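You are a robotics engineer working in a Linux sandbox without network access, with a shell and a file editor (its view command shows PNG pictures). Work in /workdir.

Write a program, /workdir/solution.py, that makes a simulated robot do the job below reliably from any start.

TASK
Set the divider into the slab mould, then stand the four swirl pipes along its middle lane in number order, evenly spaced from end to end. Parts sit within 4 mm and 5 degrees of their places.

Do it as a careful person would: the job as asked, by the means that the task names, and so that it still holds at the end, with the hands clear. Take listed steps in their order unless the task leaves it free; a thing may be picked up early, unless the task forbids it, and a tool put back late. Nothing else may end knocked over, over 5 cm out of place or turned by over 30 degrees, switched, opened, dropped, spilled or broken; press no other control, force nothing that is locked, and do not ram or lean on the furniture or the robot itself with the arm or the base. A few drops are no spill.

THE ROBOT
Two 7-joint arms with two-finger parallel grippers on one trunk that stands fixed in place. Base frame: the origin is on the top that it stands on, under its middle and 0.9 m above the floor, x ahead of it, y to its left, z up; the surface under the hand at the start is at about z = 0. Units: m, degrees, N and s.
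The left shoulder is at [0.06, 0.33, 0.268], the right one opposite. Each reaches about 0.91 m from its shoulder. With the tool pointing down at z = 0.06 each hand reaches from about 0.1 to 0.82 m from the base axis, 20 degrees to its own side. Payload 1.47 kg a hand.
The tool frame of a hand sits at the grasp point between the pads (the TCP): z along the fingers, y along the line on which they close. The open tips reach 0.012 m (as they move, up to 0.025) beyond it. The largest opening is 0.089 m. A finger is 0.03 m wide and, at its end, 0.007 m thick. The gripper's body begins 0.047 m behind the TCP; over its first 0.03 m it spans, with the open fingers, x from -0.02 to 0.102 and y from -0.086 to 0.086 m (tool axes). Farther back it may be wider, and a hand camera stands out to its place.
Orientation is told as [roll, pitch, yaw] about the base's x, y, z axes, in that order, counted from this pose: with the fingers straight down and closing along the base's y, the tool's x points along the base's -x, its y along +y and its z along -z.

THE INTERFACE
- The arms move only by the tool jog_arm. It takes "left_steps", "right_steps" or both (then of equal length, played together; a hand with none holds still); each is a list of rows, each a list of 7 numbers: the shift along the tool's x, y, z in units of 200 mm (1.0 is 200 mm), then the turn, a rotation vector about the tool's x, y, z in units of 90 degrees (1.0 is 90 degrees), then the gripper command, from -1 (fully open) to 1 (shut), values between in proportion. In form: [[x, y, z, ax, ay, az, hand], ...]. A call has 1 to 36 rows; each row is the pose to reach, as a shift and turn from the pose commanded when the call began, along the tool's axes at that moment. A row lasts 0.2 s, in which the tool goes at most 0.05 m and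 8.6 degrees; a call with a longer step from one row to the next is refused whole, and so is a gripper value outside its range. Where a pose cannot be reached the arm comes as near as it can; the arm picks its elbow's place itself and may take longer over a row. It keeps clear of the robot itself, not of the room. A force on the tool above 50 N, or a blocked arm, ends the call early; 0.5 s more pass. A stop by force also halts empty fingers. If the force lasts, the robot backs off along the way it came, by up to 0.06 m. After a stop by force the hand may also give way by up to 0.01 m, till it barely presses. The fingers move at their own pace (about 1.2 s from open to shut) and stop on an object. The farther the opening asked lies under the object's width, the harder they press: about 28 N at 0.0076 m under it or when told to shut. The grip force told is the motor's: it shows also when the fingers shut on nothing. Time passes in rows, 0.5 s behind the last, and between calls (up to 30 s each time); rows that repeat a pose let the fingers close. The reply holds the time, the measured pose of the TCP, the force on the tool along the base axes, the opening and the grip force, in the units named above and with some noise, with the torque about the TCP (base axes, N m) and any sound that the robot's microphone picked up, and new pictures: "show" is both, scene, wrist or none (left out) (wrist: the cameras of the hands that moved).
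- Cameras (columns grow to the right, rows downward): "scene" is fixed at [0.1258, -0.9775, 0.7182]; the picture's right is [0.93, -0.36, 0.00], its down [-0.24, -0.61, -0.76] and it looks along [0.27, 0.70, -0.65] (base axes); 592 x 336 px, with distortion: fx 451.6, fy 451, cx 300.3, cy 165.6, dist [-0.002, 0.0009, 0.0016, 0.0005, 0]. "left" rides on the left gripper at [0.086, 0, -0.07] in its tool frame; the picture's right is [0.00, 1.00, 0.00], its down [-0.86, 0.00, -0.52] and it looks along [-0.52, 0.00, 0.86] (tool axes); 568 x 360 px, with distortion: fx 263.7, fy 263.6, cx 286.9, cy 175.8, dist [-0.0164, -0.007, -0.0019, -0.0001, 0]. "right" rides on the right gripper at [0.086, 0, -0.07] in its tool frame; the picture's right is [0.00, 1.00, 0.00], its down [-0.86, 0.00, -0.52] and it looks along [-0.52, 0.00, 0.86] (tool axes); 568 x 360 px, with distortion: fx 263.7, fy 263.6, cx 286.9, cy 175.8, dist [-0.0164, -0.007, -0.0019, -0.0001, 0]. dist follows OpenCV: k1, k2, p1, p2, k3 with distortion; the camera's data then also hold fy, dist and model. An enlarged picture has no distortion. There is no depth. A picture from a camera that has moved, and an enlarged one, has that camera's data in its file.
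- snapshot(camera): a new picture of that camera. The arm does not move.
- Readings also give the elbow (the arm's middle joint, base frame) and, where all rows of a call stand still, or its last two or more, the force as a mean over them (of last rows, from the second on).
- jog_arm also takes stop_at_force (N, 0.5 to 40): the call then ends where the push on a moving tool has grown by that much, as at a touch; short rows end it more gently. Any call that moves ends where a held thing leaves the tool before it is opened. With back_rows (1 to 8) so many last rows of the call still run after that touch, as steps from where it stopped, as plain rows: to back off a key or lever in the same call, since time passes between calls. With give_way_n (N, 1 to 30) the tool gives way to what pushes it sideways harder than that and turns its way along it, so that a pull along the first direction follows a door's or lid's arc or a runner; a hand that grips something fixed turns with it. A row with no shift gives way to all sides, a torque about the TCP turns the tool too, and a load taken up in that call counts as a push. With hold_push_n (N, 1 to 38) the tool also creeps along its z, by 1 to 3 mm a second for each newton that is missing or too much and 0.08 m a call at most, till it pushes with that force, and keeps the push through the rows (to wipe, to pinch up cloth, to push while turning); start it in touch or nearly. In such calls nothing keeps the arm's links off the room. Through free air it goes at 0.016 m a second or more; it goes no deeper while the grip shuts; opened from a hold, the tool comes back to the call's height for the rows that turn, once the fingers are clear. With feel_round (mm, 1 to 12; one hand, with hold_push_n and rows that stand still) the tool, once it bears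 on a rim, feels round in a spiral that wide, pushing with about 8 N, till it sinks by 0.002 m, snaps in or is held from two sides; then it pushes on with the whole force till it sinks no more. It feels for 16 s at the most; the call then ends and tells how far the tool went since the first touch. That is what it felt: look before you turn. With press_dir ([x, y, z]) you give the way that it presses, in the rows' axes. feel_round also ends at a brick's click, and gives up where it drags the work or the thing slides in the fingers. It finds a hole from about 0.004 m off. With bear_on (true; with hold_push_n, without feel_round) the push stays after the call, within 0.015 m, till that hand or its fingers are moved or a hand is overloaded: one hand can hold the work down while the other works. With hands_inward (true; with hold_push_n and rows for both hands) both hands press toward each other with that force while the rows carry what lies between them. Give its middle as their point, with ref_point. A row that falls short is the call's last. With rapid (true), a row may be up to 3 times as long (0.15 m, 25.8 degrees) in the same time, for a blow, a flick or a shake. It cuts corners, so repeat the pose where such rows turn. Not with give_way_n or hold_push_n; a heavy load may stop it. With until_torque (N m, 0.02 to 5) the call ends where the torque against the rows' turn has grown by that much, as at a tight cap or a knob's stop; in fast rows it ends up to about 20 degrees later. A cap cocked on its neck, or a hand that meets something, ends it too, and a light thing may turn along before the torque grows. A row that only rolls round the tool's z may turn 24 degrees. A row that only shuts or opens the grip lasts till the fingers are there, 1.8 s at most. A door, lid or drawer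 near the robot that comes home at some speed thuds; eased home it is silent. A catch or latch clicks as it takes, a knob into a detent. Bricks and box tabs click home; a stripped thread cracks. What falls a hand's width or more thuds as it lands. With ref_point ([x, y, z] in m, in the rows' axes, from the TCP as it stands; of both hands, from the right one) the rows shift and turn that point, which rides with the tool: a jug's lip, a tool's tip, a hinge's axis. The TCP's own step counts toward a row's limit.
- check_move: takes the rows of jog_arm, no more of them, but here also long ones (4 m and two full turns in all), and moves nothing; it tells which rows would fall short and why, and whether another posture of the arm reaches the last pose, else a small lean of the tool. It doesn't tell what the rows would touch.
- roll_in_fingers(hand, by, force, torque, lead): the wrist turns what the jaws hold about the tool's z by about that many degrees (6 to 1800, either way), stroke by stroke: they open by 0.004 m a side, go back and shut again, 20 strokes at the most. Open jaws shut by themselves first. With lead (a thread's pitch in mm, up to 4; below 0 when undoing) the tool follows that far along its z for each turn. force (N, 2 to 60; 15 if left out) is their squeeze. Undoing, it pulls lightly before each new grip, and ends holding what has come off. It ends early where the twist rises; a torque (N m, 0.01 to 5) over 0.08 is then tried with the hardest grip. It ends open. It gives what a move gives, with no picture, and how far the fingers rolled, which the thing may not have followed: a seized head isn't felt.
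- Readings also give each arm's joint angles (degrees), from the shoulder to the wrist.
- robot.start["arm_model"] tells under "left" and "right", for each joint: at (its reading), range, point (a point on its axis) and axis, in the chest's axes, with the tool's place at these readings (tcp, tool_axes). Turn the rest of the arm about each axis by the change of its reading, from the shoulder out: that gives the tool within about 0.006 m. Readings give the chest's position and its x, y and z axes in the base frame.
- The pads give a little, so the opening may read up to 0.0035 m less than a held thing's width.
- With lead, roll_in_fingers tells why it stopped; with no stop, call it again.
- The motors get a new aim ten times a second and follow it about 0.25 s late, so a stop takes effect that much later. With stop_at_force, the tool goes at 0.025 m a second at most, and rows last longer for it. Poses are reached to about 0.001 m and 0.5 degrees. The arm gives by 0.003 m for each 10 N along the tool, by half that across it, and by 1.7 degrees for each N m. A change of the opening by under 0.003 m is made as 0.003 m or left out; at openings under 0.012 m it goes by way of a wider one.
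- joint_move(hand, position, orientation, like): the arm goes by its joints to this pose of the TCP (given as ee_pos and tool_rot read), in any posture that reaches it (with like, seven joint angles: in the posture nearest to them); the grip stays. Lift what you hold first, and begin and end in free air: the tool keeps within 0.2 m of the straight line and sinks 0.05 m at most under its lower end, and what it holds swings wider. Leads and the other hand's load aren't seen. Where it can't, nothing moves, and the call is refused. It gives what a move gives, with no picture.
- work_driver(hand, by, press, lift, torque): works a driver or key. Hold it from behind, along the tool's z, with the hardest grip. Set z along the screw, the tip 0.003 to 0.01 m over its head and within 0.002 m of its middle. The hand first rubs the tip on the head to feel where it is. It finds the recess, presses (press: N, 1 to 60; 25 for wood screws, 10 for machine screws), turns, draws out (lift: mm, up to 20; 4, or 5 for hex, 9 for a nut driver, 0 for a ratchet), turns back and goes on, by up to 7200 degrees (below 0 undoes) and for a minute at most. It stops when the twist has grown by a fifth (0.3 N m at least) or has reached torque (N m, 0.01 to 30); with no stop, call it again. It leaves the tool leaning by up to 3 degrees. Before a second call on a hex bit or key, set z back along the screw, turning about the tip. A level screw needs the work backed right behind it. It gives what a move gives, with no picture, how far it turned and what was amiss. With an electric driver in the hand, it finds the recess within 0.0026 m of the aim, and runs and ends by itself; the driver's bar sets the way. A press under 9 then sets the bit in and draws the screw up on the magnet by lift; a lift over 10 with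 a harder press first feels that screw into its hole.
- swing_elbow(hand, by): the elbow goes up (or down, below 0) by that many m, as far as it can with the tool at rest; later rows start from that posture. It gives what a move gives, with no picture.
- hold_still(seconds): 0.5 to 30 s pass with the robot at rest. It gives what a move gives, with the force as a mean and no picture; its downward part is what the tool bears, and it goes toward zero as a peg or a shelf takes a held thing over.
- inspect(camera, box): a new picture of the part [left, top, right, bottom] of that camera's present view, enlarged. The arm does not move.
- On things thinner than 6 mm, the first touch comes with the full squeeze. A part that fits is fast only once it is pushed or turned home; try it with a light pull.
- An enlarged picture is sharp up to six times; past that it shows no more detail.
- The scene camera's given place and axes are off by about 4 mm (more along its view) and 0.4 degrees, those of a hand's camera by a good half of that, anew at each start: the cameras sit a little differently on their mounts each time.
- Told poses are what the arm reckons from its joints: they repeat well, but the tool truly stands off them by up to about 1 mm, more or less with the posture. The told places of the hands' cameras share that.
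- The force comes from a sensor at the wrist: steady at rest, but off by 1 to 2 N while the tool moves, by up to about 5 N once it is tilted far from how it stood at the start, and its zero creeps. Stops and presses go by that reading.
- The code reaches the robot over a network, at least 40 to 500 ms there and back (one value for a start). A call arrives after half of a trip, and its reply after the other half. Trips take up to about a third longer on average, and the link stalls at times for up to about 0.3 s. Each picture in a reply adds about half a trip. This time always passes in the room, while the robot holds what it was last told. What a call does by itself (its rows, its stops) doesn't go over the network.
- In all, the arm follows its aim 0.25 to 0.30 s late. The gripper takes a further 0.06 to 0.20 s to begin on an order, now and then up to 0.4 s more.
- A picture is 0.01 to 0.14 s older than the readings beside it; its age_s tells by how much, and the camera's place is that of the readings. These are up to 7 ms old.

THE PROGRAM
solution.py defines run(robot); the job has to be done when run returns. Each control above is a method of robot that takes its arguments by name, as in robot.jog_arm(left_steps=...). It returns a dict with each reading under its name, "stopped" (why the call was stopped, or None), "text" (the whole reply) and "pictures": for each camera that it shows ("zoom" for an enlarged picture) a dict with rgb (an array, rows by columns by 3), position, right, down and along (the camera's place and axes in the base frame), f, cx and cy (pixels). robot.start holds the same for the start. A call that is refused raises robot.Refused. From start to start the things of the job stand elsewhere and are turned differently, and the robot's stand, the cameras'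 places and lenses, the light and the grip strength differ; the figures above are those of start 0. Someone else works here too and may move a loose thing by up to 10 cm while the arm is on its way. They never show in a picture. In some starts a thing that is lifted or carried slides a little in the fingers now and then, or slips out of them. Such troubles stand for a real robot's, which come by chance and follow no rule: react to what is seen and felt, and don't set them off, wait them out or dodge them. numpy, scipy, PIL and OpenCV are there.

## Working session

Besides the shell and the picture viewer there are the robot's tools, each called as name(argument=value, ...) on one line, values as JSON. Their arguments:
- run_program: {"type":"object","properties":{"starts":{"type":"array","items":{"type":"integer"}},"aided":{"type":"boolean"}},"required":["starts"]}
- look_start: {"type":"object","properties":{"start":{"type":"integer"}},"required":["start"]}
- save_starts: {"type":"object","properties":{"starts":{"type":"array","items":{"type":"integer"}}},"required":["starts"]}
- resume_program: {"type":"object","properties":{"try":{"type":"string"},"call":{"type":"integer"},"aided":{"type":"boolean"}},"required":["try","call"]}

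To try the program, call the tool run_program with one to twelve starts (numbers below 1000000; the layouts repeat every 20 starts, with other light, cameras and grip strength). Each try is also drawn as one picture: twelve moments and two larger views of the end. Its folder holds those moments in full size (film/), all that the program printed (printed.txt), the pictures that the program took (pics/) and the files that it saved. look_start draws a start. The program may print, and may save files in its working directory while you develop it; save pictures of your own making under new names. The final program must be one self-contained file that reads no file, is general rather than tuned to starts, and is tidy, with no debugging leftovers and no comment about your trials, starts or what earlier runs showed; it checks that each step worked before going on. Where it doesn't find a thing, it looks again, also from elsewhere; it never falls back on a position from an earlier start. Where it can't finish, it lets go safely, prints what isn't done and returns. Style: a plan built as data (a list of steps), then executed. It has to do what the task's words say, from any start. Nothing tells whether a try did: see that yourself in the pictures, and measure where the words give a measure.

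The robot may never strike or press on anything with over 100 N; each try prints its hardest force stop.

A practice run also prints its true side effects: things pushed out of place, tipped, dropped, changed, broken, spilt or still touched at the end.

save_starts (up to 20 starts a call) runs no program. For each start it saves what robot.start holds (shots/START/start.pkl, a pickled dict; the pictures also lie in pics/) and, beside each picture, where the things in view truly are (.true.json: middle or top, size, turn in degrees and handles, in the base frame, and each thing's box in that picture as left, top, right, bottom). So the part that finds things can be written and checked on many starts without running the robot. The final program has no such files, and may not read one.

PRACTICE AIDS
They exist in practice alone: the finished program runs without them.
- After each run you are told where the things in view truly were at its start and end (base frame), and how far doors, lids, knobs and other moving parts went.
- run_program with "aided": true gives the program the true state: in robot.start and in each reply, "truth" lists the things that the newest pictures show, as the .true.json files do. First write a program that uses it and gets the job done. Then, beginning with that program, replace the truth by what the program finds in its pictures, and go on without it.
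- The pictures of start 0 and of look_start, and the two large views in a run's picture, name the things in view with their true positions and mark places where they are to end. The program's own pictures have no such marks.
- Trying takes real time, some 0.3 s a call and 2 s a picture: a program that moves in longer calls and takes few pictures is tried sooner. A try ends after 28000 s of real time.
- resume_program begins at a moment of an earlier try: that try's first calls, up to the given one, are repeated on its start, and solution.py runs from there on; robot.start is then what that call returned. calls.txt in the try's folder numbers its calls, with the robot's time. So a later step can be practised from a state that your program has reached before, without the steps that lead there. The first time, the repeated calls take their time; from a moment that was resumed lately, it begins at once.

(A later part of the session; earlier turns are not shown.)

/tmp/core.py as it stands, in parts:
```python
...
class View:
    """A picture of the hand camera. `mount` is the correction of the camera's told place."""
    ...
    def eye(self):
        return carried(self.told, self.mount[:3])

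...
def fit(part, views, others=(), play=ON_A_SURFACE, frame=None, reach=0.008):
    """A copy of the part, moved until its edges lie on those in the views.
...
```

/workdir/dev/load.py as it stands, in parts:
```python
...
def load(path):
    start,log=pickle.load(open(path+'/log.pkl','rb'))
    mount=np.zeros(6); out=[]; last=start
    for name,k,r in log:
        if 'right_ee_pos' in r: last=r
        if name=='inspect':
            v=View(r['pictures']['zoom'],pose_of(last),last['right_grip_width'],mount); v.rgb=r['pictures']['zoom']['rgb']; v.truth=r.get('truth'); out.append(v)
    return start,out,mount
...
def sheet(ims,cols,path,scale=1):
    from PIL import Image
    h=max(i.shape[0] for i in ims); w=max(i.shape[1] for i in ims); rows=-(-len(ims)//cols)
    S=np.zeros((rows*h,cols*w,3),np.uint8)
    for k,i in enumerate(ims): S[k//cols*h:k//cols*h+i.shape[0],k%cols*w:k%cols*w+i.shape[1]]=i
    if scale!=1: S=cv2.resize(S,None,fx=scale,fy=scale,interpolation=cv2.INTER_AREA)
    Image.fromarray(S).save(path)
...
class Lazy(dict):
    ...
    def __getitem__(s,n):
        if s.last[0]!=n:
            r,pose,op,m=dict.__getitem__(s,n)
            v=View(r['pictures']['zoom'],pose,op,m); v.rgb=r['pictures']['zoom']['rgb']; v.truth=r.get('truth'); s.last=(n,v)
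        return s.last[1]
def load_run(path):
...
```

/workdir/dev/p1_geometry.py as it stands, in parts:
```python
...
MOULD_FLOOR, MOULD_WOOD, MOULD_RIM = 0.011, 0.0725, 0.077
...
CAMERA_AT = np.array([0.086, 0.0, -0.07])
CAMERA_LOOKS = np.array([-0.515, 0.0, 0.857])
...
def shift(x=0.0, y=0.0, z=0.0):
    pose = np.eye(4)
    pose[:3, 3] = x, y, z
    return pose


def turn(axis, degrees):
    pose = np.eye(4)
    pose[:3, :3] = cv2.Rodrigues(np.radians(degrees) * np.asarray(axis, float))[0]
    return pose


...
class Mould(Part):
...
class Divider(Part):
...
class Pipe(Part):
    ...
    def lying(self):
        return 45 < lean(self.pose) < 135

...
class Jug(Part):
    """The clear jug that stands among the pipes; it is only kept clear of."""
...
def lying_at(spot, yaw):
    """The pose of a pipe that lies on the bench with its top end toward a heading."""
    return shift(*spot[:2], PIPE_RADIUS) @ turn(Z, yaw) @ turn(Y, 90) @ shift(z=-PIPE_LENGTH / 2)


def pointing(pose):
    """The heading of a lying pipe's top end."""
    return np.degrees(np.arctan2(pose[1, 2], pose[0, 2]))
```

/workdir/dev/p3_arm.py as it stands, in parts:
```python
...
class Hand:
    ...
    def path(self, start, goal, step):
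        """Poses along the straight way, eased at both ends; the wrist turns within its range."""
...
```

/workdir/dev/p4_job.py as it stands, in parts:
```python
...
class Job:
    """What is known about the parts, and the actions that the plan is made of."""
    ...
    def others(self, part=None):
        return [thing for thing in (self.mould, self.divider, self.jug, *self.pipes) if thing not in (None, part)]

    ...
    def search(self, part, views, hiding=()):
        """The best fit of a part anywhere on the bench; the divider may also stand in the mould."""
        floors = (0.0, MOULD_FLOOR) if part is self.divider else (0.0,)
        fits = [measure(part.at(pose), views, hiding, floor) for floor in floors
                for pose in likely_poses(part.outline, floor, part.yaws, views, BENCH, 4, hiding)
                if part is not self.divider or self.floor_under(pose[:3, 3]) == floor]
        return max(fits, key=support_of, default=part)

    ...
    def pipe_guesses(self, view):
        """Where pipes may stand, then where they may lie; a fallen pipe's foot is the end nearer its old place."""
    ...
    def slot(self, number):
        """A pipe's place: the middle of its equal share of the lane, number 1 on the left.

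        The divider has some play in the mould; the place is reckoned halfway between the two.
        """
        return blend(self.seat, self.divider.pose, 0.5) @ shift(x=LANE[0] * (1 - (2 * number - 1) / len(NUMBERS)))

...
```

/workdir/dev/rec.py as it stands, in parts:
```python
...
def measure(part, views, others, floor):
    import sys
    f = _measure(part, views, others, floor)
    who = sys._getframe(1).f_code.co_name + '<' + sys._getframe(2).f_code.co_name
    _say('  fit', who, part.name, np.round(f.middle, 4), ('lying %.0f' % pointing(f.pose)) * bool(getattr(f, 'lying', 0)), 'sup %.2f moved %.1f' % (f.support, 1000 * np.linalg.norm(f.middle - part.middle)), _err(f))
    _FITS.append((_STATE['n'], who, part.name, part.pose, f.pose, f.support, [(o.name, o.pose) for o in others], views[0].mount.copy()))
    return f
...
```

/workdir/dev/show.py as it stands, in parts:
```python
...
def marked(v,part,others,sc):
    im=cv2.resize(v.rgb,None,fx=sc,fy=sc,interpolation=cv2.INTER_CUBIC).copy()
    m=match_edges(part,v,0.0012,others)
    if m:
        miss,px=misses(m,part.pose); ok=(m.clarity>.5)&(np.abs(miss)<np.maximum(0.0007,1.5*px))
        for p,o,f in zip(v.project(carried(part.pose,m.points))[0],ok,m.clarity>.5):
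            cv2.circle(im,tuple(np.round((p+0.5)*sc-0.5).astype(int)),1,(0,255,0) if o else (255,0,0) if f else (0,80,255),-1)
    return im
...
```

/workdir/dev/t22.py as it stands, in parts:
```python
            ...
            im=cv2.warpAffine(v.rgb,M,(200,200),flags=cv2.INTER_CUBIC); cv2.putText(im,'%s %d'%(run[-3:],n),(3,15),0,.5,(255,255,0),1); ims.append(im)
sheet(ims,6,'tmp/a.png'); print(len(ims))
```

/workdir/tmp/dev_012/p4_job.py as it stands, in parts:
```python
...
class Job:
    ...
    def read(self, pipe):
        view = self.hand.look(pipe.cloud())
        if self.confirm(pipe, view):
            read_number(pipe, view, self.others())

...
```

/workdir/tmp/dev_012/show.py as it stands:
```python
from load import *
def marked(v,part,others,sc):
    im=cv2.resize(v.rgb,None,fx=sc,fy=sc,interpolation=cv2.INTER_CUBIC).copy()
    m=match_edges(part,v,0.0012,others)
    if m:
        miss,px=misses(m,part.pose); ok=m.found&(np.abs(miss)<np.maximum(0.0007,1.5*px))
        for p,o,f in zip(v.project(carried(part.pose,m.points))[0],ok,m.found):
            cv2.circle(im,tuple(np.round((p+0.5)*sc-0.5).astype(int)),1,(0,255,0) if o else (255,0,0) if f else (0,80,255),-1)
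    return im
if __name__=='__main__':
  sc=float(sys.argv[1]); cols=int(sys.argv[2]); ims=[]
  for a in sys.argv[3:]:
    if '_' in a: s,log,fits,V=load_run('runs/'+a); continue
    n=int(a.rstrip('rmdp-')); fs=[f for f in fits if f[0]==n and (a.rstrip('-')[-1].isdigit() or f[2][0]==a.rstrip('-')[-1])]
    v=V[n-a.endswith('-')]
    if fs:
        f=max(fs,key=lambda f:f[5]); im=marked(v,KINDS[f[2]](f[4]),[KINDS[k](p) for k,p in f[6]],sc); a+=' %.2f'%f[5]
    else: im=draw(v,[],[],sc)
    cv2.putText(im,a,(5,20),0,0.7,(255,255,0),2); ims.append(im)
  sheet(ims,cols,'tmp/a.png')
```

View /workdir/runs/021_start204/film.png

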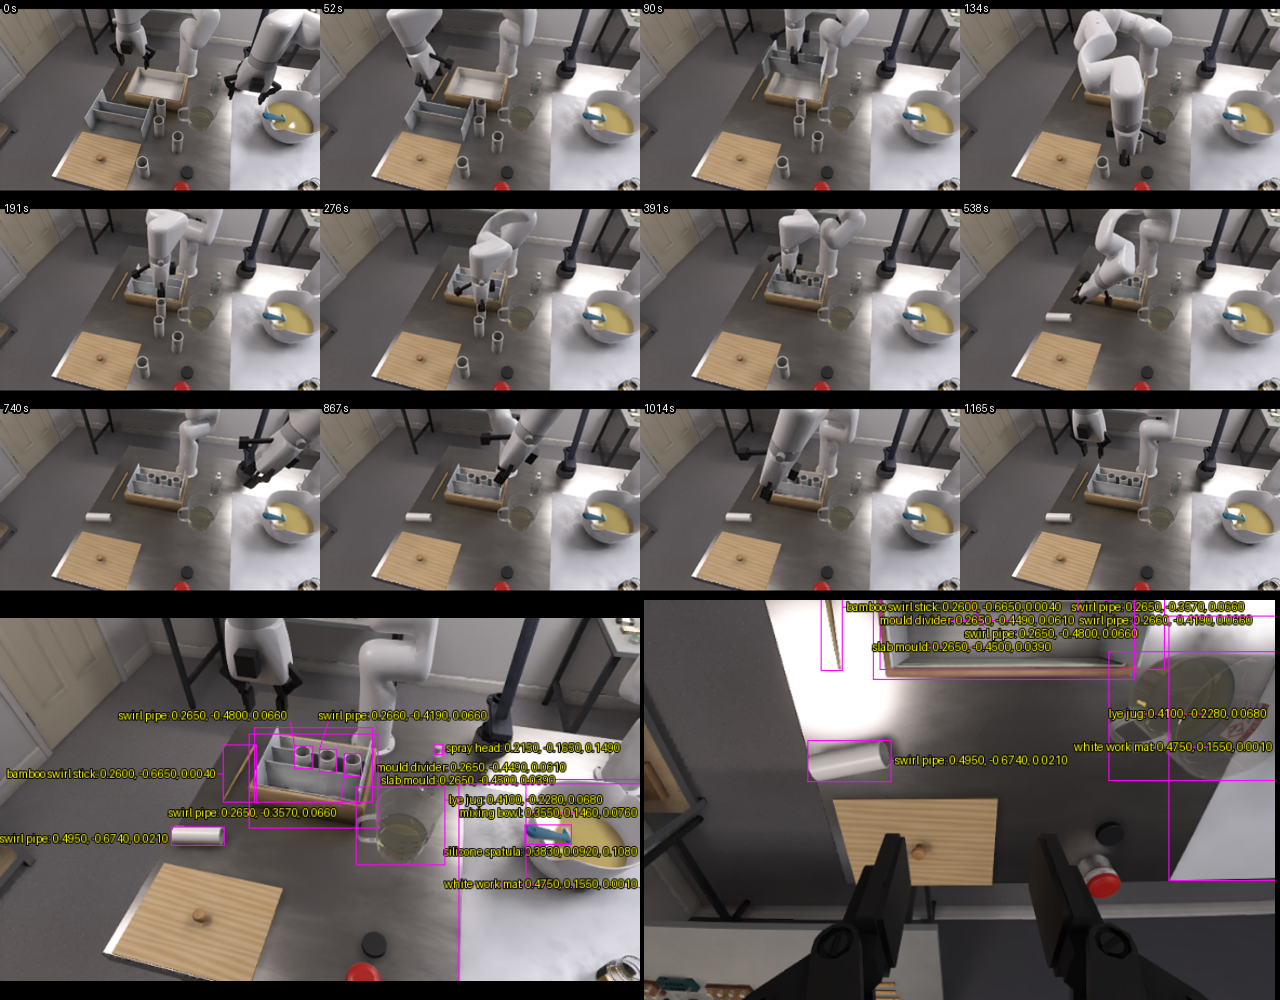

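```bash
cd /workdir && ls runs/021_start204 runs/021_start204/film; ls runs/021_start204/pics | wc -l; head -5 runs/021_start204/calls.txt | cut -c1-400; grep -n -i "left the\|stopped\|thud" runs/021_start204/calls.txt | cut -c1-300 | head -20
```

```text
runs/021_start204:
calls.txt
film
film.png
pics
printed.txt
solution.py

runs/021_start204/film:
00_0s.png
01_52s.png
02_90s.png
03_134s.png
04_191s.png
05_276s.png
06_391s.png
07_538s.png
08_740s.png
09_867s.png
10_1014s.png
11_1165s.png
1064
1 3.1 s jog_arm
2 7.2 s jog_arm
3 7.7 s inspect
4 10.5 s jog_arm
5 10.8 s inspect
```

```bash
cd /workdir && awk '$2>375 && $2<640' runs/021_start204/calls.txt | awk '{printf "%s:%s:%s ",$1,int($2),substr($4,1,1)}'; echo; ls runs/021_start204/pics | sed -n 380,392p; cat runs/021_start204/pics/$(ls runs/021_start204/pics | grep json | sed -n 200p); cat runs/021_start204/printed.txt | head -5
```

```text
203:377:j 204:379:j 205:380:i 206:380:i 207:382:j 208:382:i 209:383:i 210:388:j 211:389:i 212:389:i 213:391:j 214:393:j 215:394:j 216:396:j 217:396:i 218:397:j 219:398:i 220:398:i 221:400:j 222:400:i 223:401:j 224:402:i 225:406:j 226:406:i 227:409:j 228:410:i 229:412:j 230:414:j 231:418:j 232:418:i 233:418:i 234:421:j 235:423:j 236:426:h 237:430:j 238:434:j 239:438:j 240:442:j 241:442:i 242:443:i 243:443:i 244:444:i 245:446:i 246:449:j 247:449:i 248:452:j 249:452:i 250:459:j 251:459:i 252:464:j 253:464:i 254:470:j 255:470:i 256:473:j 257:475:j 258:479:j 259:479:i 260:480:i 261:481:j 262:485:j 263:491:j 264:492:i 265:492:i 266:493:j 267:494:i 268:494:i 269:496:j 270:496:i 271:497:i 272:498:j 273:500:j 274:503:j 275:510:j 276:510:i 277:517:j 278:517:i 279:520:j 280:521:j 281:525:j 282:526:i 283:526:i 284:528:j 285:532:j 286:535:j 287:537:j 288:538:j 289:541:h 290:549:j 291:549:i 292:550:i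 293:550:i 294:552:i 295:552:i 296:555:j 297:555:i 298:556:i 299:557:i 300:561:j 301:561:i 302:562:i 303:564:i 304:564:i 305:565:i 306:566:i 307:569:j 308:569:i 309:570:i 310:571:i 311:572:i 312:573:i 313:574:i 314:574:i 315:575:i 316:579:j 317:579:i 318:580:i 319:581:i 320:581:i 321:583:i 322:583:i 323:587:h 324:589:j 325:590:i 326:590:i 327:591:i 328:593:i 329:593:i 330:594:i 331:597:j 332:597:i 333:598:i 334:598:i 335:599:i 336:601:i 337:604:j 338:604:i 339:605:i 340:606:i 341:607:i 342:608:i 343:609:i 344:609:i 345:613:j 346:613:i 347:614:i 348:615:i 349:616:i 350:617:i 351:617:i 352:621:j 353:622:i 354:622:i 355:623:i 356:624:i 357:625:i 358:626:i 359:629:h 360:632:j 361:632:i 362:633:i 363:634:i 364:635:i 365:636:i 366:637:i 
400_zoom.png
401_zoom.json
401_zoom.png
402_zoom.json
402_zoom.png
406_zoom.json
406_zoom.png
407_zoom.json
407_zoom.png
408_zoom.json
408_zoom.png
409_zoom.json
409_zoom.png
{"position": [0.3005, -0.3992, 0.4593], "right": [-1.0, 0.0044, 0.0022], "down": [0.0046, 0.9876, 0.1572], "along": [-0.0015, 0.1572, -0.9876], "f": 1289.6, "cx": 392.0, "cy": -250.9, "age_s": 0.034}stand pipe 1 in the middle lane: it slipped out of the fingers
stand pipe 4 in the middle lane: it slipped out of the fingers
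stand pipe 4 in the middle lane: it slipped out of the fingers
stand pipe 4 in the middle lane: it is not to be found
stand pipe 4 in the middle lane: it is not to be found
```

View /workdir/runs/021_start209/film.png

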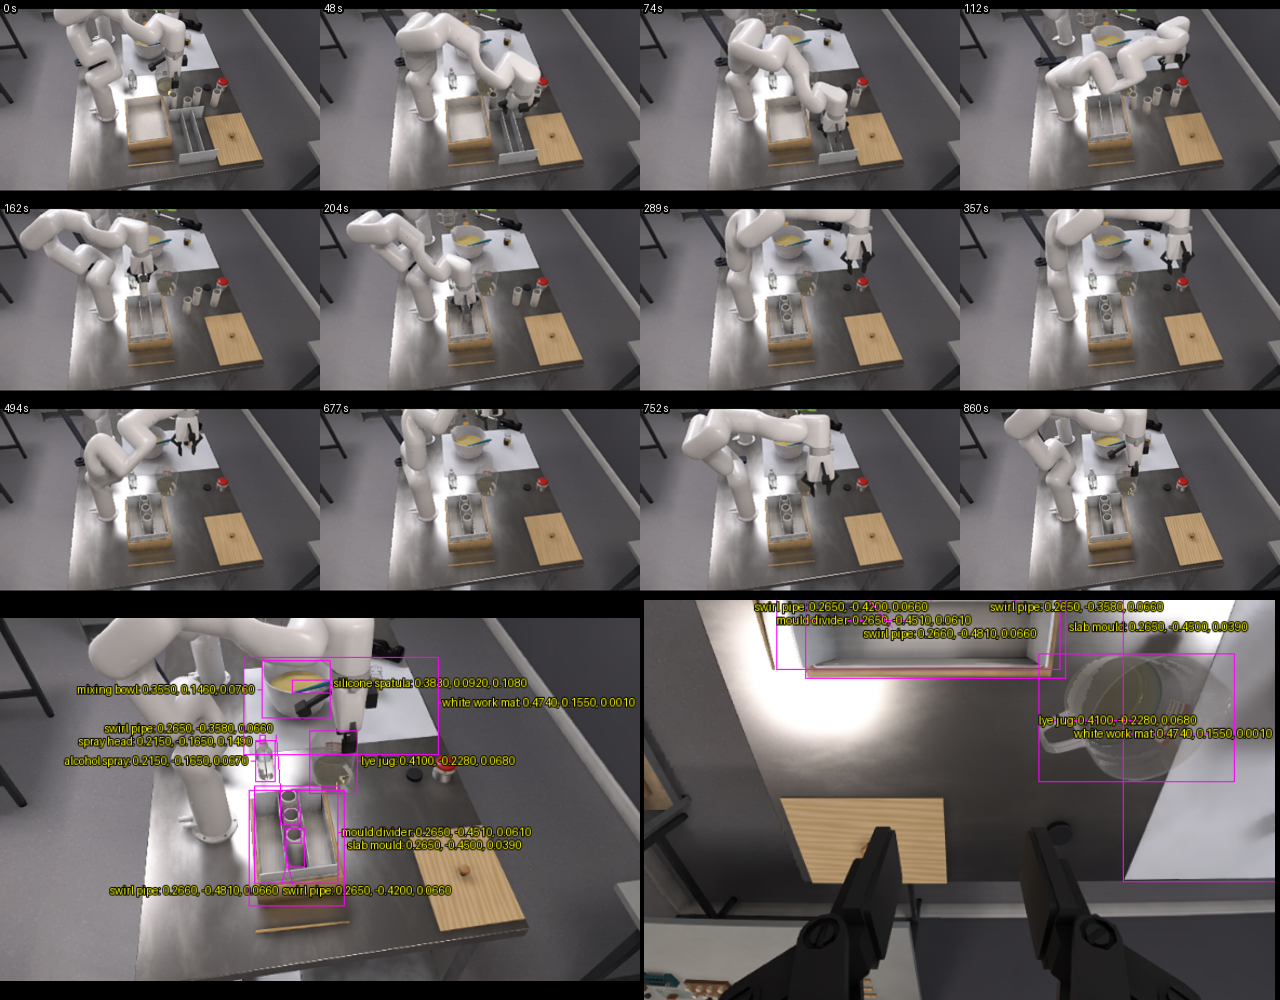

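```bash
cd /workdir && cp solution.py tmp/final_v1.py; awk '$2>235 && $2<300' runs/021_start209/calls.txt | awk '{printf "%s:%s:%s ",$1,int($2),substr($4,1,1)}'; echo; grep -h "left the tool" runs/0*/trace.txt | sed 's/STOP stopped in//; s/(right hand): the held thing left the tool; the comma//' | cut -c1-110; grep -c "left the tool" runs/0*/trace.txt | grep -v ":0" | tr '\n' ' '
```

```text
149:239:j 150:239:i 151:239:i 152:241:j 153:242:j 154:244:j 155:245:j 156:245:i 157:246:j 158:246:i 159:247:i 160:248:j 161:248:i 162:249:j 163:249:i 164:254:j 165:254:i 166:257:j 167:258:i 168:259:j 169:261:j 170:263:j 171:265:j 172:266:j 173:269:h 174:274:j 175:274:i 176:274:i 177:275:i 178:275:i 179:276:i 180:277:i 181:279:j 182:279:i 183:280:i 184:280:i 185:281:i 186:282:i 187:282:i 188:285:j 189:285:i 190:286:i 191:286:i 192:287:i 193:288:i 194:288:i 195:288:i 196:289:i 197:292:j 198:292:i 199:293:i 200:294:i 201:294:i 202:295:i 203:295:i 204:295:i 205:296:i 206:299:j 207:299:i 
[ 46   87.2]  row 4 nded pose is now the measured one [0.4717, -0.5629, 0.1605] [-0.1, 0.1, 0.0]
[ 46   87.2] SOUND  [0.0, 1.0, 0.0], [0.0, 0.0, 1.0]] heard: thud stopped in row 4 nded pose is now the measur
[149  250.5]  row 7 nded pose is now the measured one [0.6753, -0.3544, 0.1785] [-0.3, -0.2, 0.1]
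[175  306.6]  row 4 nded pose is now the measured one [0.6233, -0.3792, 0.2657] [0.1, 0.2, 0.0]
[175  306.6] SOUND .0002, 1.0, 0.0], [0.0, 0.0, 1.0]] heard: thud stopped in row 4 nded pose is now the measur
[ 66   89.6]  row 7 nded pose is now the measured one [0.4177, -0.3705, 0.1779] [-0.3, 0.2, 0.7]
[159  225.9]  row 12 nded pose is now the measured one [0.5015, -0.4601, 0.2673] [0.7, 0.1, 0.1]
[159  225.9] SOUND 0001, 1.0, 0.0], [0.0, 0.0, 1.0]] heard: thud stopped in row 12 nded pose is now the measur
[179  260.1]  row 7 nded pose is now the measured one [0.5386, -0.4485, 0.1777] [0.4, 0.1, 0.1]
[ 28   54.1]  row 10 nded pose is now the measured one [0.4723, -0.565, 0.1777] [0.2, 0.3, -0.7]
[ 28   52.3]  row 8 nded pose is now the measured one [0.4717, -0.5643, 0.1456] [0.3, 0.1, 0.2]
[123  206.7]  row 5  [0.5968, -0.3025, 0.1593] [-0.2, -0.3, -0.6]
[175  299.3]  row 5  [0.6069, -0.3421, 0.265] [-0.8, 0.5, -0.5]
[175  299.3] SOUND .0001, 1.0, 0.0], [0.0, 0.0, 1.0]] heard: thud stopped in row 5 nded pose is now the measur
[ 66   98.9]  row 5  [0.4203, -0.3876, 0.1626] [-0.1, -0.2, 0.2]
[142  200.5]  row 6  [0.5593, -0.3792, 0.1667] [-0.2, -0.5, 0.0]
[ 28   55.6]  row 9  [0.4719, -0.5662, 0.1572] [0.2, -0.1, -0.8]
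[106  192.7]  row 5  [0.4189, -0.3709, 0.1623] [-0.9, -0.1, -0.3]
[172  316.3]  row 5  [0.505, -0.3887, 0.1577] [-0.4, -0.1, -0.4]
[ 42   67.2]  row 11 (right hand): the held thing left the tool; the comm [0.4667, -0.6308, 0.1845] [-0.1, 0.0
[ 92  155.4]  row 6  [0.4876, -0.3977, 0.1745] [0.0, 0.5, 0.7]
[165  275.1]  row 7  [0.6633, -0.3603, 0.1767] [0.1, 0.4, 0.2]
[162  220.8]  row 5  [0.42, -0.3874, 0.1571] [0.0, -0.2, -0.1]
[210  296.5]  row 7  [0.4184, -0.3886, 0.1803] [0.0, -0.3, 0.0]
[257  371.3]  row 6  [0.4137, -0.3905, 0.1741] [0.3, -0.2, 0.1]
[ 28   52.7]  row 6  [0.4709, -0.5637, 0.1309] [-0.5, 0.0, -0.1]
[151  301.7]  row 6  [0.4471, -0.4883, 0.0833] [-0.3, 0.1, 0.1]
[205  415.2]  row 11 (right hand): the held thing left the tool; the comm [0.458, -0.6487, 0.1508] [0.0, 0.3, 
[364  772.8]  row 12 (right hand): the held thing left the tool; the comm [0.4737, -0.6689, 0.1564] [-0.8, 0.0
[364  772.8] SOUND [0.0, 1.0, 0.0], [0.0, 0.0, 1.0]] heard: thud stopped in row 12 nded pose is now the measur
[476 1014.4]  row 9  [0.4544, -0.6482, 0.1273] [-0.4, 0.3, 0.6]
[184  389.3]  row 9  [0.5313, -0.5915, 0.1279] [0.1, 0.0, -0.2]
[ 33   91.5]  row 8  [0.5215, -0.5653, 0.1542] [-0.3, 0.1, -0.4]
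[133  258.0]  row 6  [0.4244, -0.405, 0.2863] [0.1, 0.1, -0.3]
[133  258.0] SOUND .0001, 1.0, 0.0], [0.0, 0.0, 1.0]] heard: thud stopped in row 6 nded pose is now the measur
[299  560.5]  row 14 (right hand): the held thing left the tool; the comm [0.6653, -0.3041, 0.2679] [0.0, 0.1,
[299  560.5] SOUND [0.0, 1.0, 0.0], [0.0, 0.0, 1.0]] heard: thud stopped in row 14 nded pose is now the measur
[322  431.1]  row 6  [0.6917, -0.396, 0.1664] [0.5, 0.8, -0.1]
[353  495.4]  row 11 (right hand): the held thing left the tool; the comm [0.4674, -0.4732, 0.268] [0.5, 0.6, 
[353  495.4] SOUND [0.0, 1.0, 0.0], [0.0, 0.0, 1.0]] heard: thud stopped in row 11 nded pose is now the measur
[630 1011.5]  row 7  [0.2695, -0.4192, 0.1874] [0.6, -0.1, -0.3]
[679 1091.1]  row 5  [0.2709, -0.4173, 0.1675] [0.7, 0.4, -0.1]
[ 86  143.2]  row 6  [0.3488, -0.2991, 0.1655] [0.3, 0.2, 0.1]
[209  301.8]  row 6  [0.6154, -0.2602, 0.1736] [0.0, 0.2, 0.2]
[197  309.1]  row 11 (right hand): the held thing left the tool; the comm [0.6653, -0.3765, 0.2309] [-0.5, -0.
[ 86  182.8]  row 6  [0.4386, -0.3723, 0.1685] [0.1, 0.2, -0.1]
[199  374.8]  row 7  [0.5652, -0.1911, 0.1775] [0.2, 0.0, -0.2]
[688  893.3]  row 7  [0.4866, -0.3626, 0.1873] [-1.0, -0.1, 0.4]
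[443  781.8]  row 7  [0.4632, -0.4404, 0.1802] [-0.7, 0.6, 0.2]
runs/009_start0/trace.txt:2 runs/011_start0/trace.txt:3 runs/012_start2/trace.txt:1 runs/012_start4/trace.txt:3 runs/012_start8/trace.txt:1 runs/012_start9/trace.txt:1 runs/013_start1/trace.txt:3 runs/013_start13/trace.txt:2 runs/013_start14/trace.txt:3 runs/013_start19/trace.txt:1 runs/013_start8/trace.txt:2 runs/014_start15/trace.txt:3 runs/014_start16/trace.txt:1 runs/015_start23/trace.txt:5 runs/016_start23/trace.txt:1 runs/017_start101/trace.txt:5 runs/017_start104/trace.txt:3 runs/017_start107/trace.txt:2 runs/017_start111/trace.txt:2 runs/018_start114/trace.txt:1 runs/018_start118/trace.txt:2 runs/020_start30/trace.txt:1 runs/020_start31/trace.txt:1 
```

```bash
cd /workdir && cat > dev/t24.py <<'E'
from load import *
import glob, json
from PIL import Image
run=sys.argv[1]; sc=float(sys.argv[2]); cols=int(sys.argv[3]); ims=[]
files=sorted(glob.glob('runs/%s/pics/*_zoom.png'%run),key=lambda f:int(os.path.basename(f).split('_')[0]))
calls=[int(l.split()[0]) for l in open('runs/%s/calls.txt'%run) if 'inspect' in l]
by=dict(zip(calls,files))
for a in sys.argv[4:]:
    im=np.array(Image.open(by[int(a)]).convert('RGB')); im=cv2.resize(im,None,fx=sc,fy=sc,interpolation=cv2.INTER_AREA).copy()
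    j=json.load(open(by[int(a)][:-3]+'json'))
    cv2.putText(im,a+' '+str(np.round(j['position'],2).tolist()),(5,16),0,0.5,(255,0,255),1); ims.append(im)
sheet(ims,cols,'tmp/a.png'); print(len(files),len(calls))
E
python3 dev/t24.py 021_start204 0.55 4 232 241 247 255 264 270 276 278 282 283 291 297 301 308 317 325
```

```text
529 529
```

View /workdir/tmp/a.png

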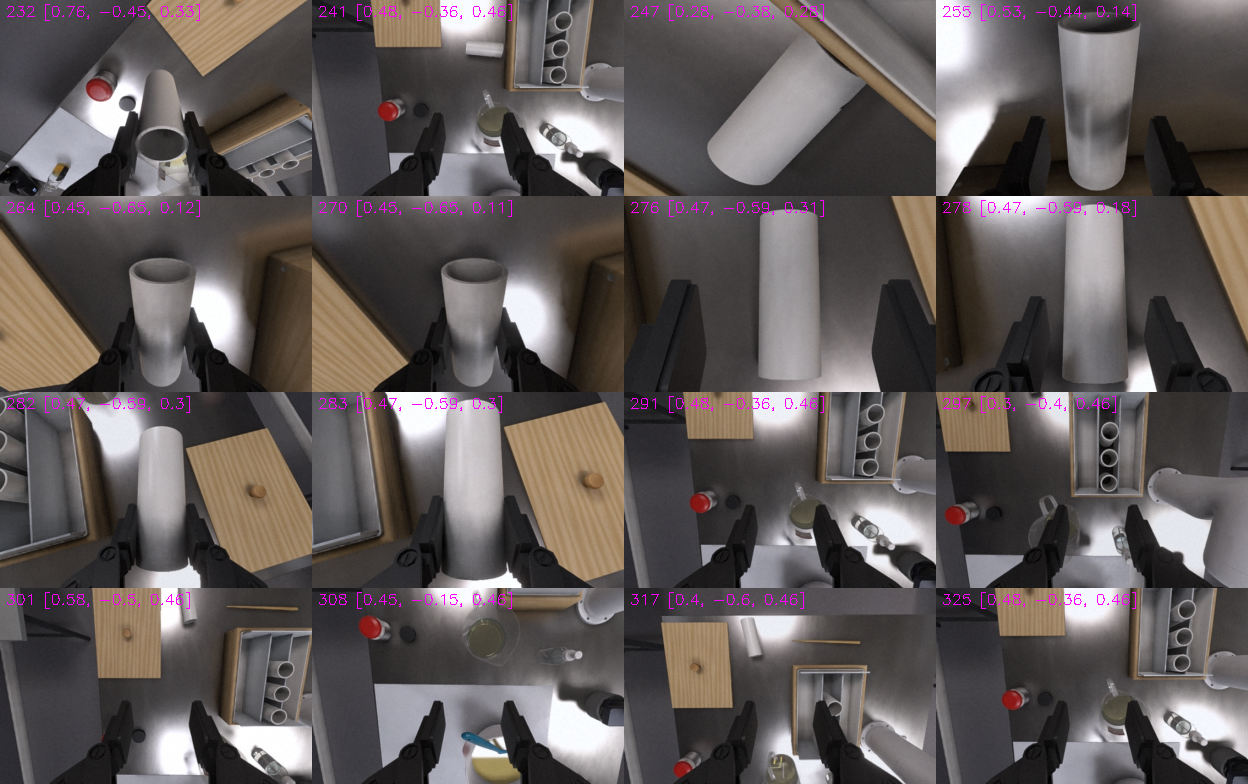

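```bash
cd /workdir && cat >> dev/load.py <<'E'
def load_clean(run,opening=0.052,mount=None):
    import glob, json
    from PIL import Image
    files=sorted(glob.glob('runs/%s/pics/*_zoom.png'%run),key=lambda f:int(os.path.basename(f).split('_')[0]))
    calls=[int(l.split()[0]) for l in open('runs/%s/calls.txt'%run) if 'inspect' in l]
    by=dict(zip(calls,files)); mount=np.zeros(6) if mount is None else mount
    def get(n,opening=opening):
        j=json.load(open(by[n][:-3]+'json')); j['rgb']=np.array(Image.open(by[n]).convert('RGB'))
        cam=np.column_stack([j['right'],j['down'],j['along']]); ct=np.column_stack([Y,np.cross(CAMERA_LOOKS,Y),CAMERA_LOOKS])
        tool=np.eye(4); tool[:3,:3]=Rotation.from_matrix(cam@ct.T).as_matrix(); tool[:3,3]=j['position']-tool[:3,:3]@CAMERA_AT
        v=View(j,tool,opening,mount); v.rgb=j['rgb']; return v
    return get,calls
E
cat > dev/t25.py <<'E'
from load import *
get,calls=load_clean('021_start204')
job=Job.__new__(Job); job.mould=Mould(shift(0.265,-0.45)@turn(Z,90)); job.divider=Divider(job.mould.pose@shift(z=MOULD_FLOOR)); job.jug=Jug(shift(0.40,-0.205)); job.pipes=[Pipe(job.slot(k)) for k in (1,2,3)]; job.pipe_places=[]
for n in (317,352):
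    v=get(n); print(n,v.eye)
    for g in job.pipe_guesses(v):
        p=fit(g,[v],job.others()); print('  ',g.lying,np.round(g.middle,3),round(pointing(g.pose)),np.round(p.middle,3),'%.2f'%p.support)
    t=Pipe(lying_at([0.495,-0.674],-79)); print('true',fit(t,[v],job.others()).support)
from show import marked
ims=[]
for n in (318,319,320): 
    v=get(n); p=measure(t,[v],job.others(),0.0); print(n,p.support,p.middle); ims.append(marked(v,p,job.others(),0.75))
sheet(ims,3,'tmp/a.png')
E
python3 dev/t25.py
cat > dev/t26.py <<'E'
import glob,re,collections
for f in sorted(glob.glob('runs/01[2-9]*/trace.txt')+glob.glob('runs/020*/trace.txt')):
    best=collections.OrderedDict(); out=[]
    for l in open(f):
        m=re.match(r'\[ *(\d+).*fit watch<(\w+) (\w+) .*sup ([\d.]+) moved ([\d.]+)',l)
        if m: best.setdefault((int(m[1]),m[3]),[]).append((float(m[4]),float(m[5])))
    for (n,name),L in best.items():
        k=max(range(len(L)),key=lambda i:L[i][0])
        if (name=='pipe' or len(L)>1) and (k>0 or L[k][1]>2.0) and name!='mould': out.append('%d:%s k%d %.1f(%.2f)'%(n,name[0],k,L[k][1],L[k][0]))
    if out: print(f[5:-10],' '.join(out)[:200])
E
python3 dev/t26.py | head -50
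```

```text
317 [ 0.4001 -0.5993  0.4601]
   False [ 0.466 -0.632  0.055] 0 [ 0.466 -0.634  0.055] 0.27
   False [ 0.42  -0.278  0.055] 0 [ 0.421 -0.279  0.055] 0.36
   False [ 0.42  -0.318  0.055] 0 [ 0.421 -0.317  0.055] 0.38
   False [ 0.482 -0.692  0.055] 0 [ 0.481 -0.689  0.055] 0.09
   False [ 0.264 -0.478  0.066] 0 [ 0.265 -0.476  0.066] 0.74
   False [ 0.314 -0.554  0.066] 0 [ 0.315 -0.554  0.066] 0.52
   False [ 0.28  -0.556  0.066] 0 [ 0.279 -0.555  0.066] 0.37
   True [ 0.714 -0.466  0.021] 0 [ 0.716 -0.469  0.021] 0.09
   True [ 0.622 -0.466  0.021] 0 [ 0.626 -0.468  0.021] 0.28
   True [ 0.708 -0.426  0.021] 0 [ 0.708 -0.424  0.021] 0.08
   True [ 0.744 -0.39   0.021] 90 [ 0.738 -0.391  0.021] 0.17
   True [ 0.748 -0.502  0.021] 90 [ 0.741 -0.508  0.021] 0.25
   True [ 0.536 -0.718  0.021] 0 [ 0.538 -0.716  0.021] 0.49
   True [ 0.748 -0.662  0.021] 90 [ 0.741 -0.659  0.021] 0.23
   True [ 0.624 -0.698  0.021] 0 [ 0.624 -0.697  0.021] 0.30
   True [ 0.714 -0.698  0.021] 0 [ 0.712 -0.698  0.021] 0.09
   True [ 0.378 -0.228  0.021] 110 [ 0.376 -0.228  0.021] 0.18
   True [ 0.748 -0.682  0.021] 90 [ 0.741 -0.677  0.021] 0.21
   True [ 0.79  -0.578  0.021] 90 [ 0.796 -0.578  0.021] 0.49
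true 0.8169668585373794
012_start1 217:p k5 1.9(0.53) 220:p k1 1.4(0.51) 223:p k1 7.7(0.56) 227:p k3 1.5(0.39) 233:p k1 2.4(0.47) 236:p k1 9.9(0.64) 239:p k1 7.1(0.62) 242:p k0 3.9(0.58) 246:p k1 4.3(0.44) 249:p k1 4.6(0.47) 252:p k2 5
012_start10 189:p k1 3.4(0.51) 192:p k4 4.7(0.52) 195:p k4 2.0(0.52) 199:p k2 5.2(0.37) 202:p k1 3.6(0.37) 208:p k0 6.1(0.45) 211:p k0 7.5(0.58) 214:p k3 10.5(0.59) 218:p k1 5.0(0.41) 221:p k0 4.0(0.41) 227:p k0 
012_start11 155:p k1 4.7(0.74) 161:p k2 2.6(0.47) 164:p k0 5.5(0.56) 167:p k1 4.1(0.50) 212:p k6 5.7(0.51) 215:p k1 2.5(0.53) 218:p k0 2.6(0.60) 222:p k3 5.7(0.39) 225:p k2 7.0(0.39) 228:p k1 4.8(0.39) 231:p k1 8
012_start19 30:d k6 2.5(0.99) 137:p k0 3.1(0.99)
012_start2 279:p k4 1.6(0.61) 282:p k3 2.6(0.58) 285:p k0 5.3(0.60) 289:p k1 1.2(0.44) 292:p k3 5.9(0.47) 295:p k0 6.4(0.41) 307:p k0 5.5(0.58) 310:p k3 8.9(0.58) 313:p k0 7.9(0.55) 317:p k0 3.8(0.47) 320:p k1 3
012_start3 167:p k5 2.4(0.50) 170:p k3 3.7(0.49) 173:p k3 10.9(0.53) 202:p k0 2.2(0.49) 205:p k4 8.4(0.53) 209:p k0 3.1(0.39) 212:p k1 6.0(0.39) 215:p k1 5.6(0.40) 221:p k1 2.9(0.42) 224:p k1 3.6(0.38) 227:p k1 
012_start4 34:d k1 2.9(0.97) 129:p k0 5.2(0.90) 212:p k2 6.0(0.45) 215:p k0 2.5(0.51) 222:p k2 4.6(0.38) 225:p k2 5.8(0.37) 228:p k0 4.1(0.38) 234:p k1 4.3(0.38) 237:p k1 4.9(0.39) 240:p k1 3.3(0.36) 246:p k1 5.
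012_start5 159:p k1 3.6(0.78) 162:p k4 2.2(0.58) 165:p k2 1.9(0.58) 168:p k2 5.8(0.65) 172:p k1 3.4(0.48) 175:p k0 2.1(0.45) 178:p k2 3.0(0.44) 182:p k0 4.3(0.52) 188:p k2 5.4(0.49) 192:p k1 3.2(0.49) 195:p k1 2
012_start6 163:p k5 2.5(0.49) 166:p k1 1.3(0.49) 169:p k1 2.9(0.60) 198:p k5 1.7(0.48) 201:p k3 8.0(0.50) 205:p k0 2.8(0.38) 214:p k2 9.6(0.63) 217:p k1 6.7(0.55) 220:p k0 4.8(0.58) 224:p k0 2.2(0.42) 230:p k2 5
012_start7 171:p k1 4.0(0.66)
012_start8 48:d k1 2.6(0.96) 119:p k1 0.8(0.89) 141:p k0 4.1(0.93) 172:p k3 1.2(0.48) 175:p k4 2.0(0.46) 178:p k2 6.0(0.48) 182:p k1 2.1(0.39) 191:p k3 12.8(0.60) 194:p k1 5.7(0.54) 201:p k1 4.0(0.40) 210:p k1 3
012_start9 44:d k5 1.7(0.98) 83:p k0 5.1(0.92) 135:p k0 4.6(0.96) 143:p k1 1.3(0.96) 178:p k4 5.0(0.48) 181:p k4 1.8(0.45) 184:p k1 6.0(0.48) 188:p k1 4.1(0.36) 194:p k1 4.2(0.38) 197:p k0 6.1(0.54) 200:p k0 4.3
013_start1 77:p k0 4.4(0.92) 197:p k0 9.0(0.93)
013_start11 76:p k0 4.5(0.92) 128:p k0 4.0(0.89)
013_start12 94:p k2 7.8(0.71)
013_start13 195:p k0 4.8(0.92) 203:p k2 7.6(0.79) 206:p k0 2.3(0.96)
013_start14 151:p k0 4.9(0.93) 208:p k0 4.7(0.90) 235:p k0 4.1(0.86) 260:p k1 5.3(0.77) 263:p k1 4.1(0.73)
013_start2 73:p k0 3.9(0.82) 100:p k0 3.8(0.84) 125:p k0 2.8(0.87) 134:p k2 8.0(0.81) 153:p k1 0.8(0.67)
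013_start8 141:p k0 4.0(0.89) 146:p k0 2.1(0.93) 196:p k1 3.7(0.78)
014_start15 38:d k2 7.9(0.79) 66:d k2 7.9(0.80) 457:p k1 2.7(0.78) 467:p k2 8.0(0.62)
014_start16 134:p k0 4.8(0.88) 170:p k0 5.1(0.83) 224:p k0 4.8(0.86) 229:p k1 4.7(0.74) 296:p k1 3.9(0.80) 300:p k1 5.5(0.78)
014_start17 118:p k0 5.0(0.87) 135:p k0 2.6(0.87) 187:p k0 4.9(0.83) 214:p k0 3.1(0.85) 247:p k0 4.0(0.83) 284:p k0 6.1(0.79)
014_start18 505:p k0 2.5(0.98)
015_start23 185:p k1 3.2(0.71) 577:p k1 0.8(0.70) 618:p k2 8.6(0.80) 624:p k0 2.9(0.80) 627:p k1 4.3(0.76) 652:p k0 4.7(0.81) 686:p k0 4.6(0.73)
015_start24 535:p k1 3.8(0.73)
015_start25 133:p k2 7.2(0.71)
015_start26 212:p k1 3.5(0.80) 288:p k2 7.7(0.58)
016_start23 301:p k2 8.3(0.77) 576:p k1 2.6(0.63) 579:p k2 8.5(0.64)
017_start101 131:p k3 7.1(0.80) 240:p k0 2.1(0.82) 274:p k0 3.2(0.86) 280:p k2 0.3(0.73) 327:p k0 2.7(0.90) 345:p k0 2.2(0.96)
017_start102 114:p k1 4.0(0.81) 173:p k1 3.5(0.80) 182:p k2 7.9(0.71)
017_start103 126:p k1 4.3(0.81) 130:p k0 3.6(0.81) 136:p k0 4.4(0.69) 139:p k1 4.0(0.73) 198:p k1 4.1(0.67)
017_start104 236:p k0 2.1(0.86) 297:p k0 2.7(0.83) 352:p k0 2.6(0.86) 377:p k1 3.1(0.67) 387:p k1 3.1(0.61) 390:p k1 4.6(0.58)
017_start105 137:p k0 3.8(0.86) 164:p k0 2.1(0.91) 199:p k1 2.7(0.78)
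017_start106 180:p k1 3.5(0.75) 183:p k1 3.9(0.73)
017_start107 567:p k1 4.5(0.78) 570:p k1 3.9(0.76) 573:p k1 4.1(0.79) 729:p k0 2.3(0.88) 774:p k0 3.9(0.61) 785:p k1 3.9(0.65) 905:p k2 7.3(0.80) 911:p k1 4.5(0.78)
017_start108 174:p k1 3.0(0.78)
017_start109 103:p k2 7.8(0.74) 127:p k0 4.1(0.92) 156:p k1 3.0(0.81) 194:p k0 2.8(0.88)
017_start110 83:p k1 4.1(0.80) 170:p k2 8.3(0.79)
017_start111 242:p k0 6.7(0.89)
018_start107 89:p k1 4.4(0.81) 120:p k2 8.1(0.80) 145:p k0 6.5(0.83)
018_start114 113:p k0 4.4(0.92) 138:p k1 3.8(0.79) 229:p k0 3.2(0.83) 232:p k1 3.6(0.81)
018_start115 179:p k2 8.1(0.69)
018_start116 42:d k0 4.2(0.80) 105:p k0 5.6(0.88) 168:p k3 6.2(0.85) 173:p k1 4.2(0.61) 179:p k1 4.0(0.68)
018_start117 86:p k1 4.7(0.78) 123:p k2 8.7(0.77) 191:p k2 8.0(0.69)
018_start118 140:p k0 4.3(0.88) 169:p k0 4.5(0.83) 174:p k0 2.2(0.83)
018_start119 178:p k2 7.7(0.79)
018_start120 88:p k0 4.3(0.91) 121:p k0 4.5(0.78)
018_start122 141:p k2 8.2(0.77) 173:p k1 4.9(0.66) 176:p k2 8.0(0.58) 179:p k2 8.0(0.65)
018_start123 84:p k0 4.5(0.95) 188:p k2 5.2(0.77)
019_start25 132:p k4 15.2(0.74) 135:p k2 8.2(0.76) 197:p k4 16.2(0.66) 227:p k2 8.2(0.78) 233:p k1 4.2(0.81) 270:p k1 2.8(0.71) 273:p k2 8.2(0.77)Traceback (most recent call last):
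  File "/workdir/dev/t25.py", line 5, in <module>
    v=get(n); print(n,v.eye)
  File "/workdir/dev/load.py", line 65, in get
    j=json.load(open(by[n][:-3]+'json')); j['rgb']=np.array(Image.open(by[n]).convert('RGB'))
                     ~~^^^
KeyError: 352
```

View /workdir/tmp/a.png

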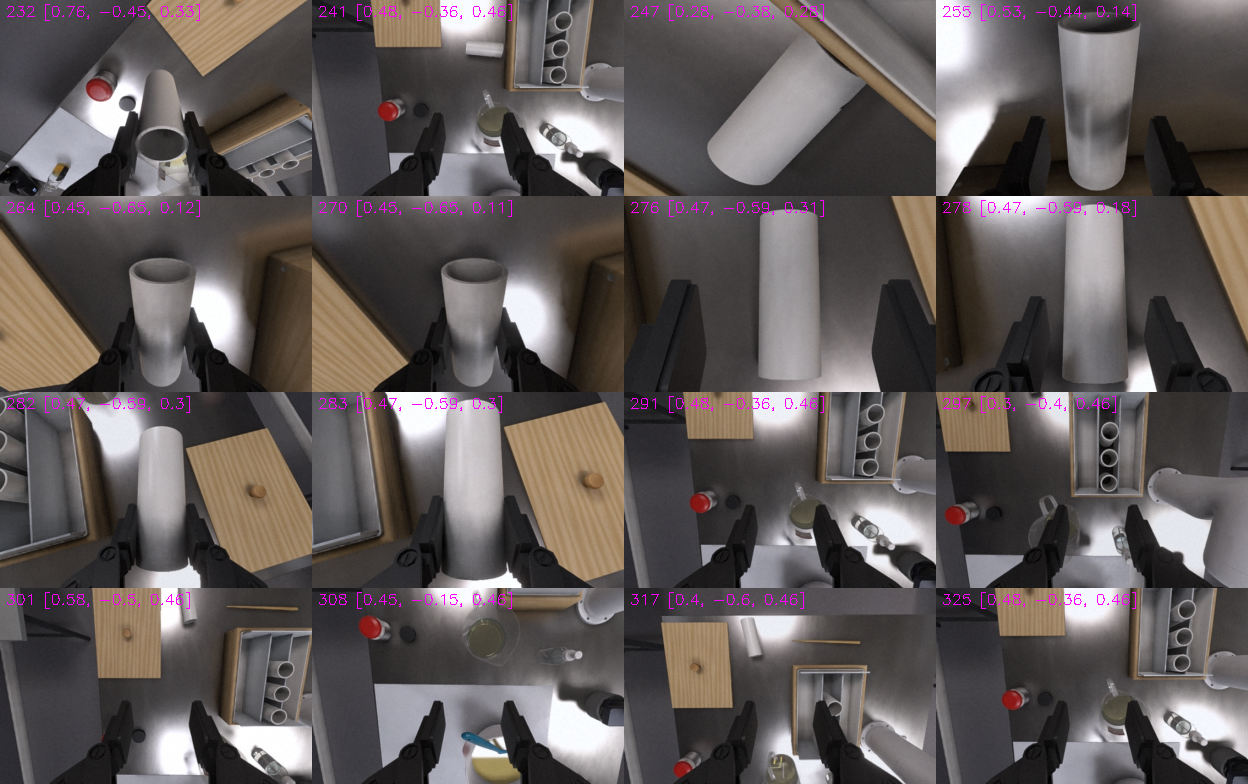

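```bash
cd /workdir && cat > dev/t27.py <<'E'
import glob,re
for f in sorted(glob.glob('runs/0*/trace.txt')):
    L=open(f).read().split('\n')
    for i,l in enumerate(L):
        m=re.search(r'STOP stopped in row (\d+).*left the tool.*\[([-\d.]+), ([-\d.]+), ([-\d.]+)\] \[',l)
        if m and float(m[4])>0.2:
            nxt=[x.split('] ',1)[1].split()[0] for x in L[i+1:] if re.search(r'\] (pick|stand_up)',x)][:1]
            print(f[5:-10],m[1],m[2],m[3],m[4],nxt)
E
python3 dev/t27.py
cat > dev/t28.py <<'E'
# collect whole-view pictures that show a lying pipe (aided runs)
from load import *
import glob
out=[]
for run in sorted(glob.glob('runs/01[4-9]*')+glob.glob('runs/020*')):
    if not os.path.exists(run+'/log.pkl'): continue
    s,log,fits,V=load_run(run); seen=set()
    for n in sorted(V):
        r,pose,op,m=dict.__getitem__(V,n); z=r['pictures']['zoom']
        if z['f']>400 or pose[2,3]<0.33: continue
        ly=[t for t in r.get('truth') or () if t['name']=='swirl pipe' and t['tilt']>80 and t['centre'][2]<0.03]
        key=(tuple(np.round(pose[:2,3],1)),tuple(tuple(np.round(t['centre'],2)) for t in ly))
        if ly and key not in seen:
            seen.add(key); o=[f for f in fits if f[0]>=n and f[2]=='pipe']
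            if o: out.append((run[5:],n,z,pose,op,m,ly,[(k,p) for k,p in o[0][6] if k!='pipe'],[t for t in r['truth'] if t['name']=='swirl pipe' and t['tilt']<10]))
pickle.dump(out,open('tmp/lying.pkl','wb')); print(len(out))
E
python3 dev/t28.py
```

```text
011_start0 4 0.6233 -0.3792 0.2657 ['pick']
012_start4 12 0.5015 -0.4601 0.2673 ['pick']
013_start1 5 0.6069 -0.3421 0.265 ['pick']
017_start101 6 0.4244 -0.405 0.2863 ['stand_up']
017_start101 14 0.6653 -0.3041 0.2679 ['stand_up']
017_start104 11 0.4674 -0.4732 0.268 ['pick']
018_start114 11 0.6653 -0.3765 0.2309 ['pick']
79
```

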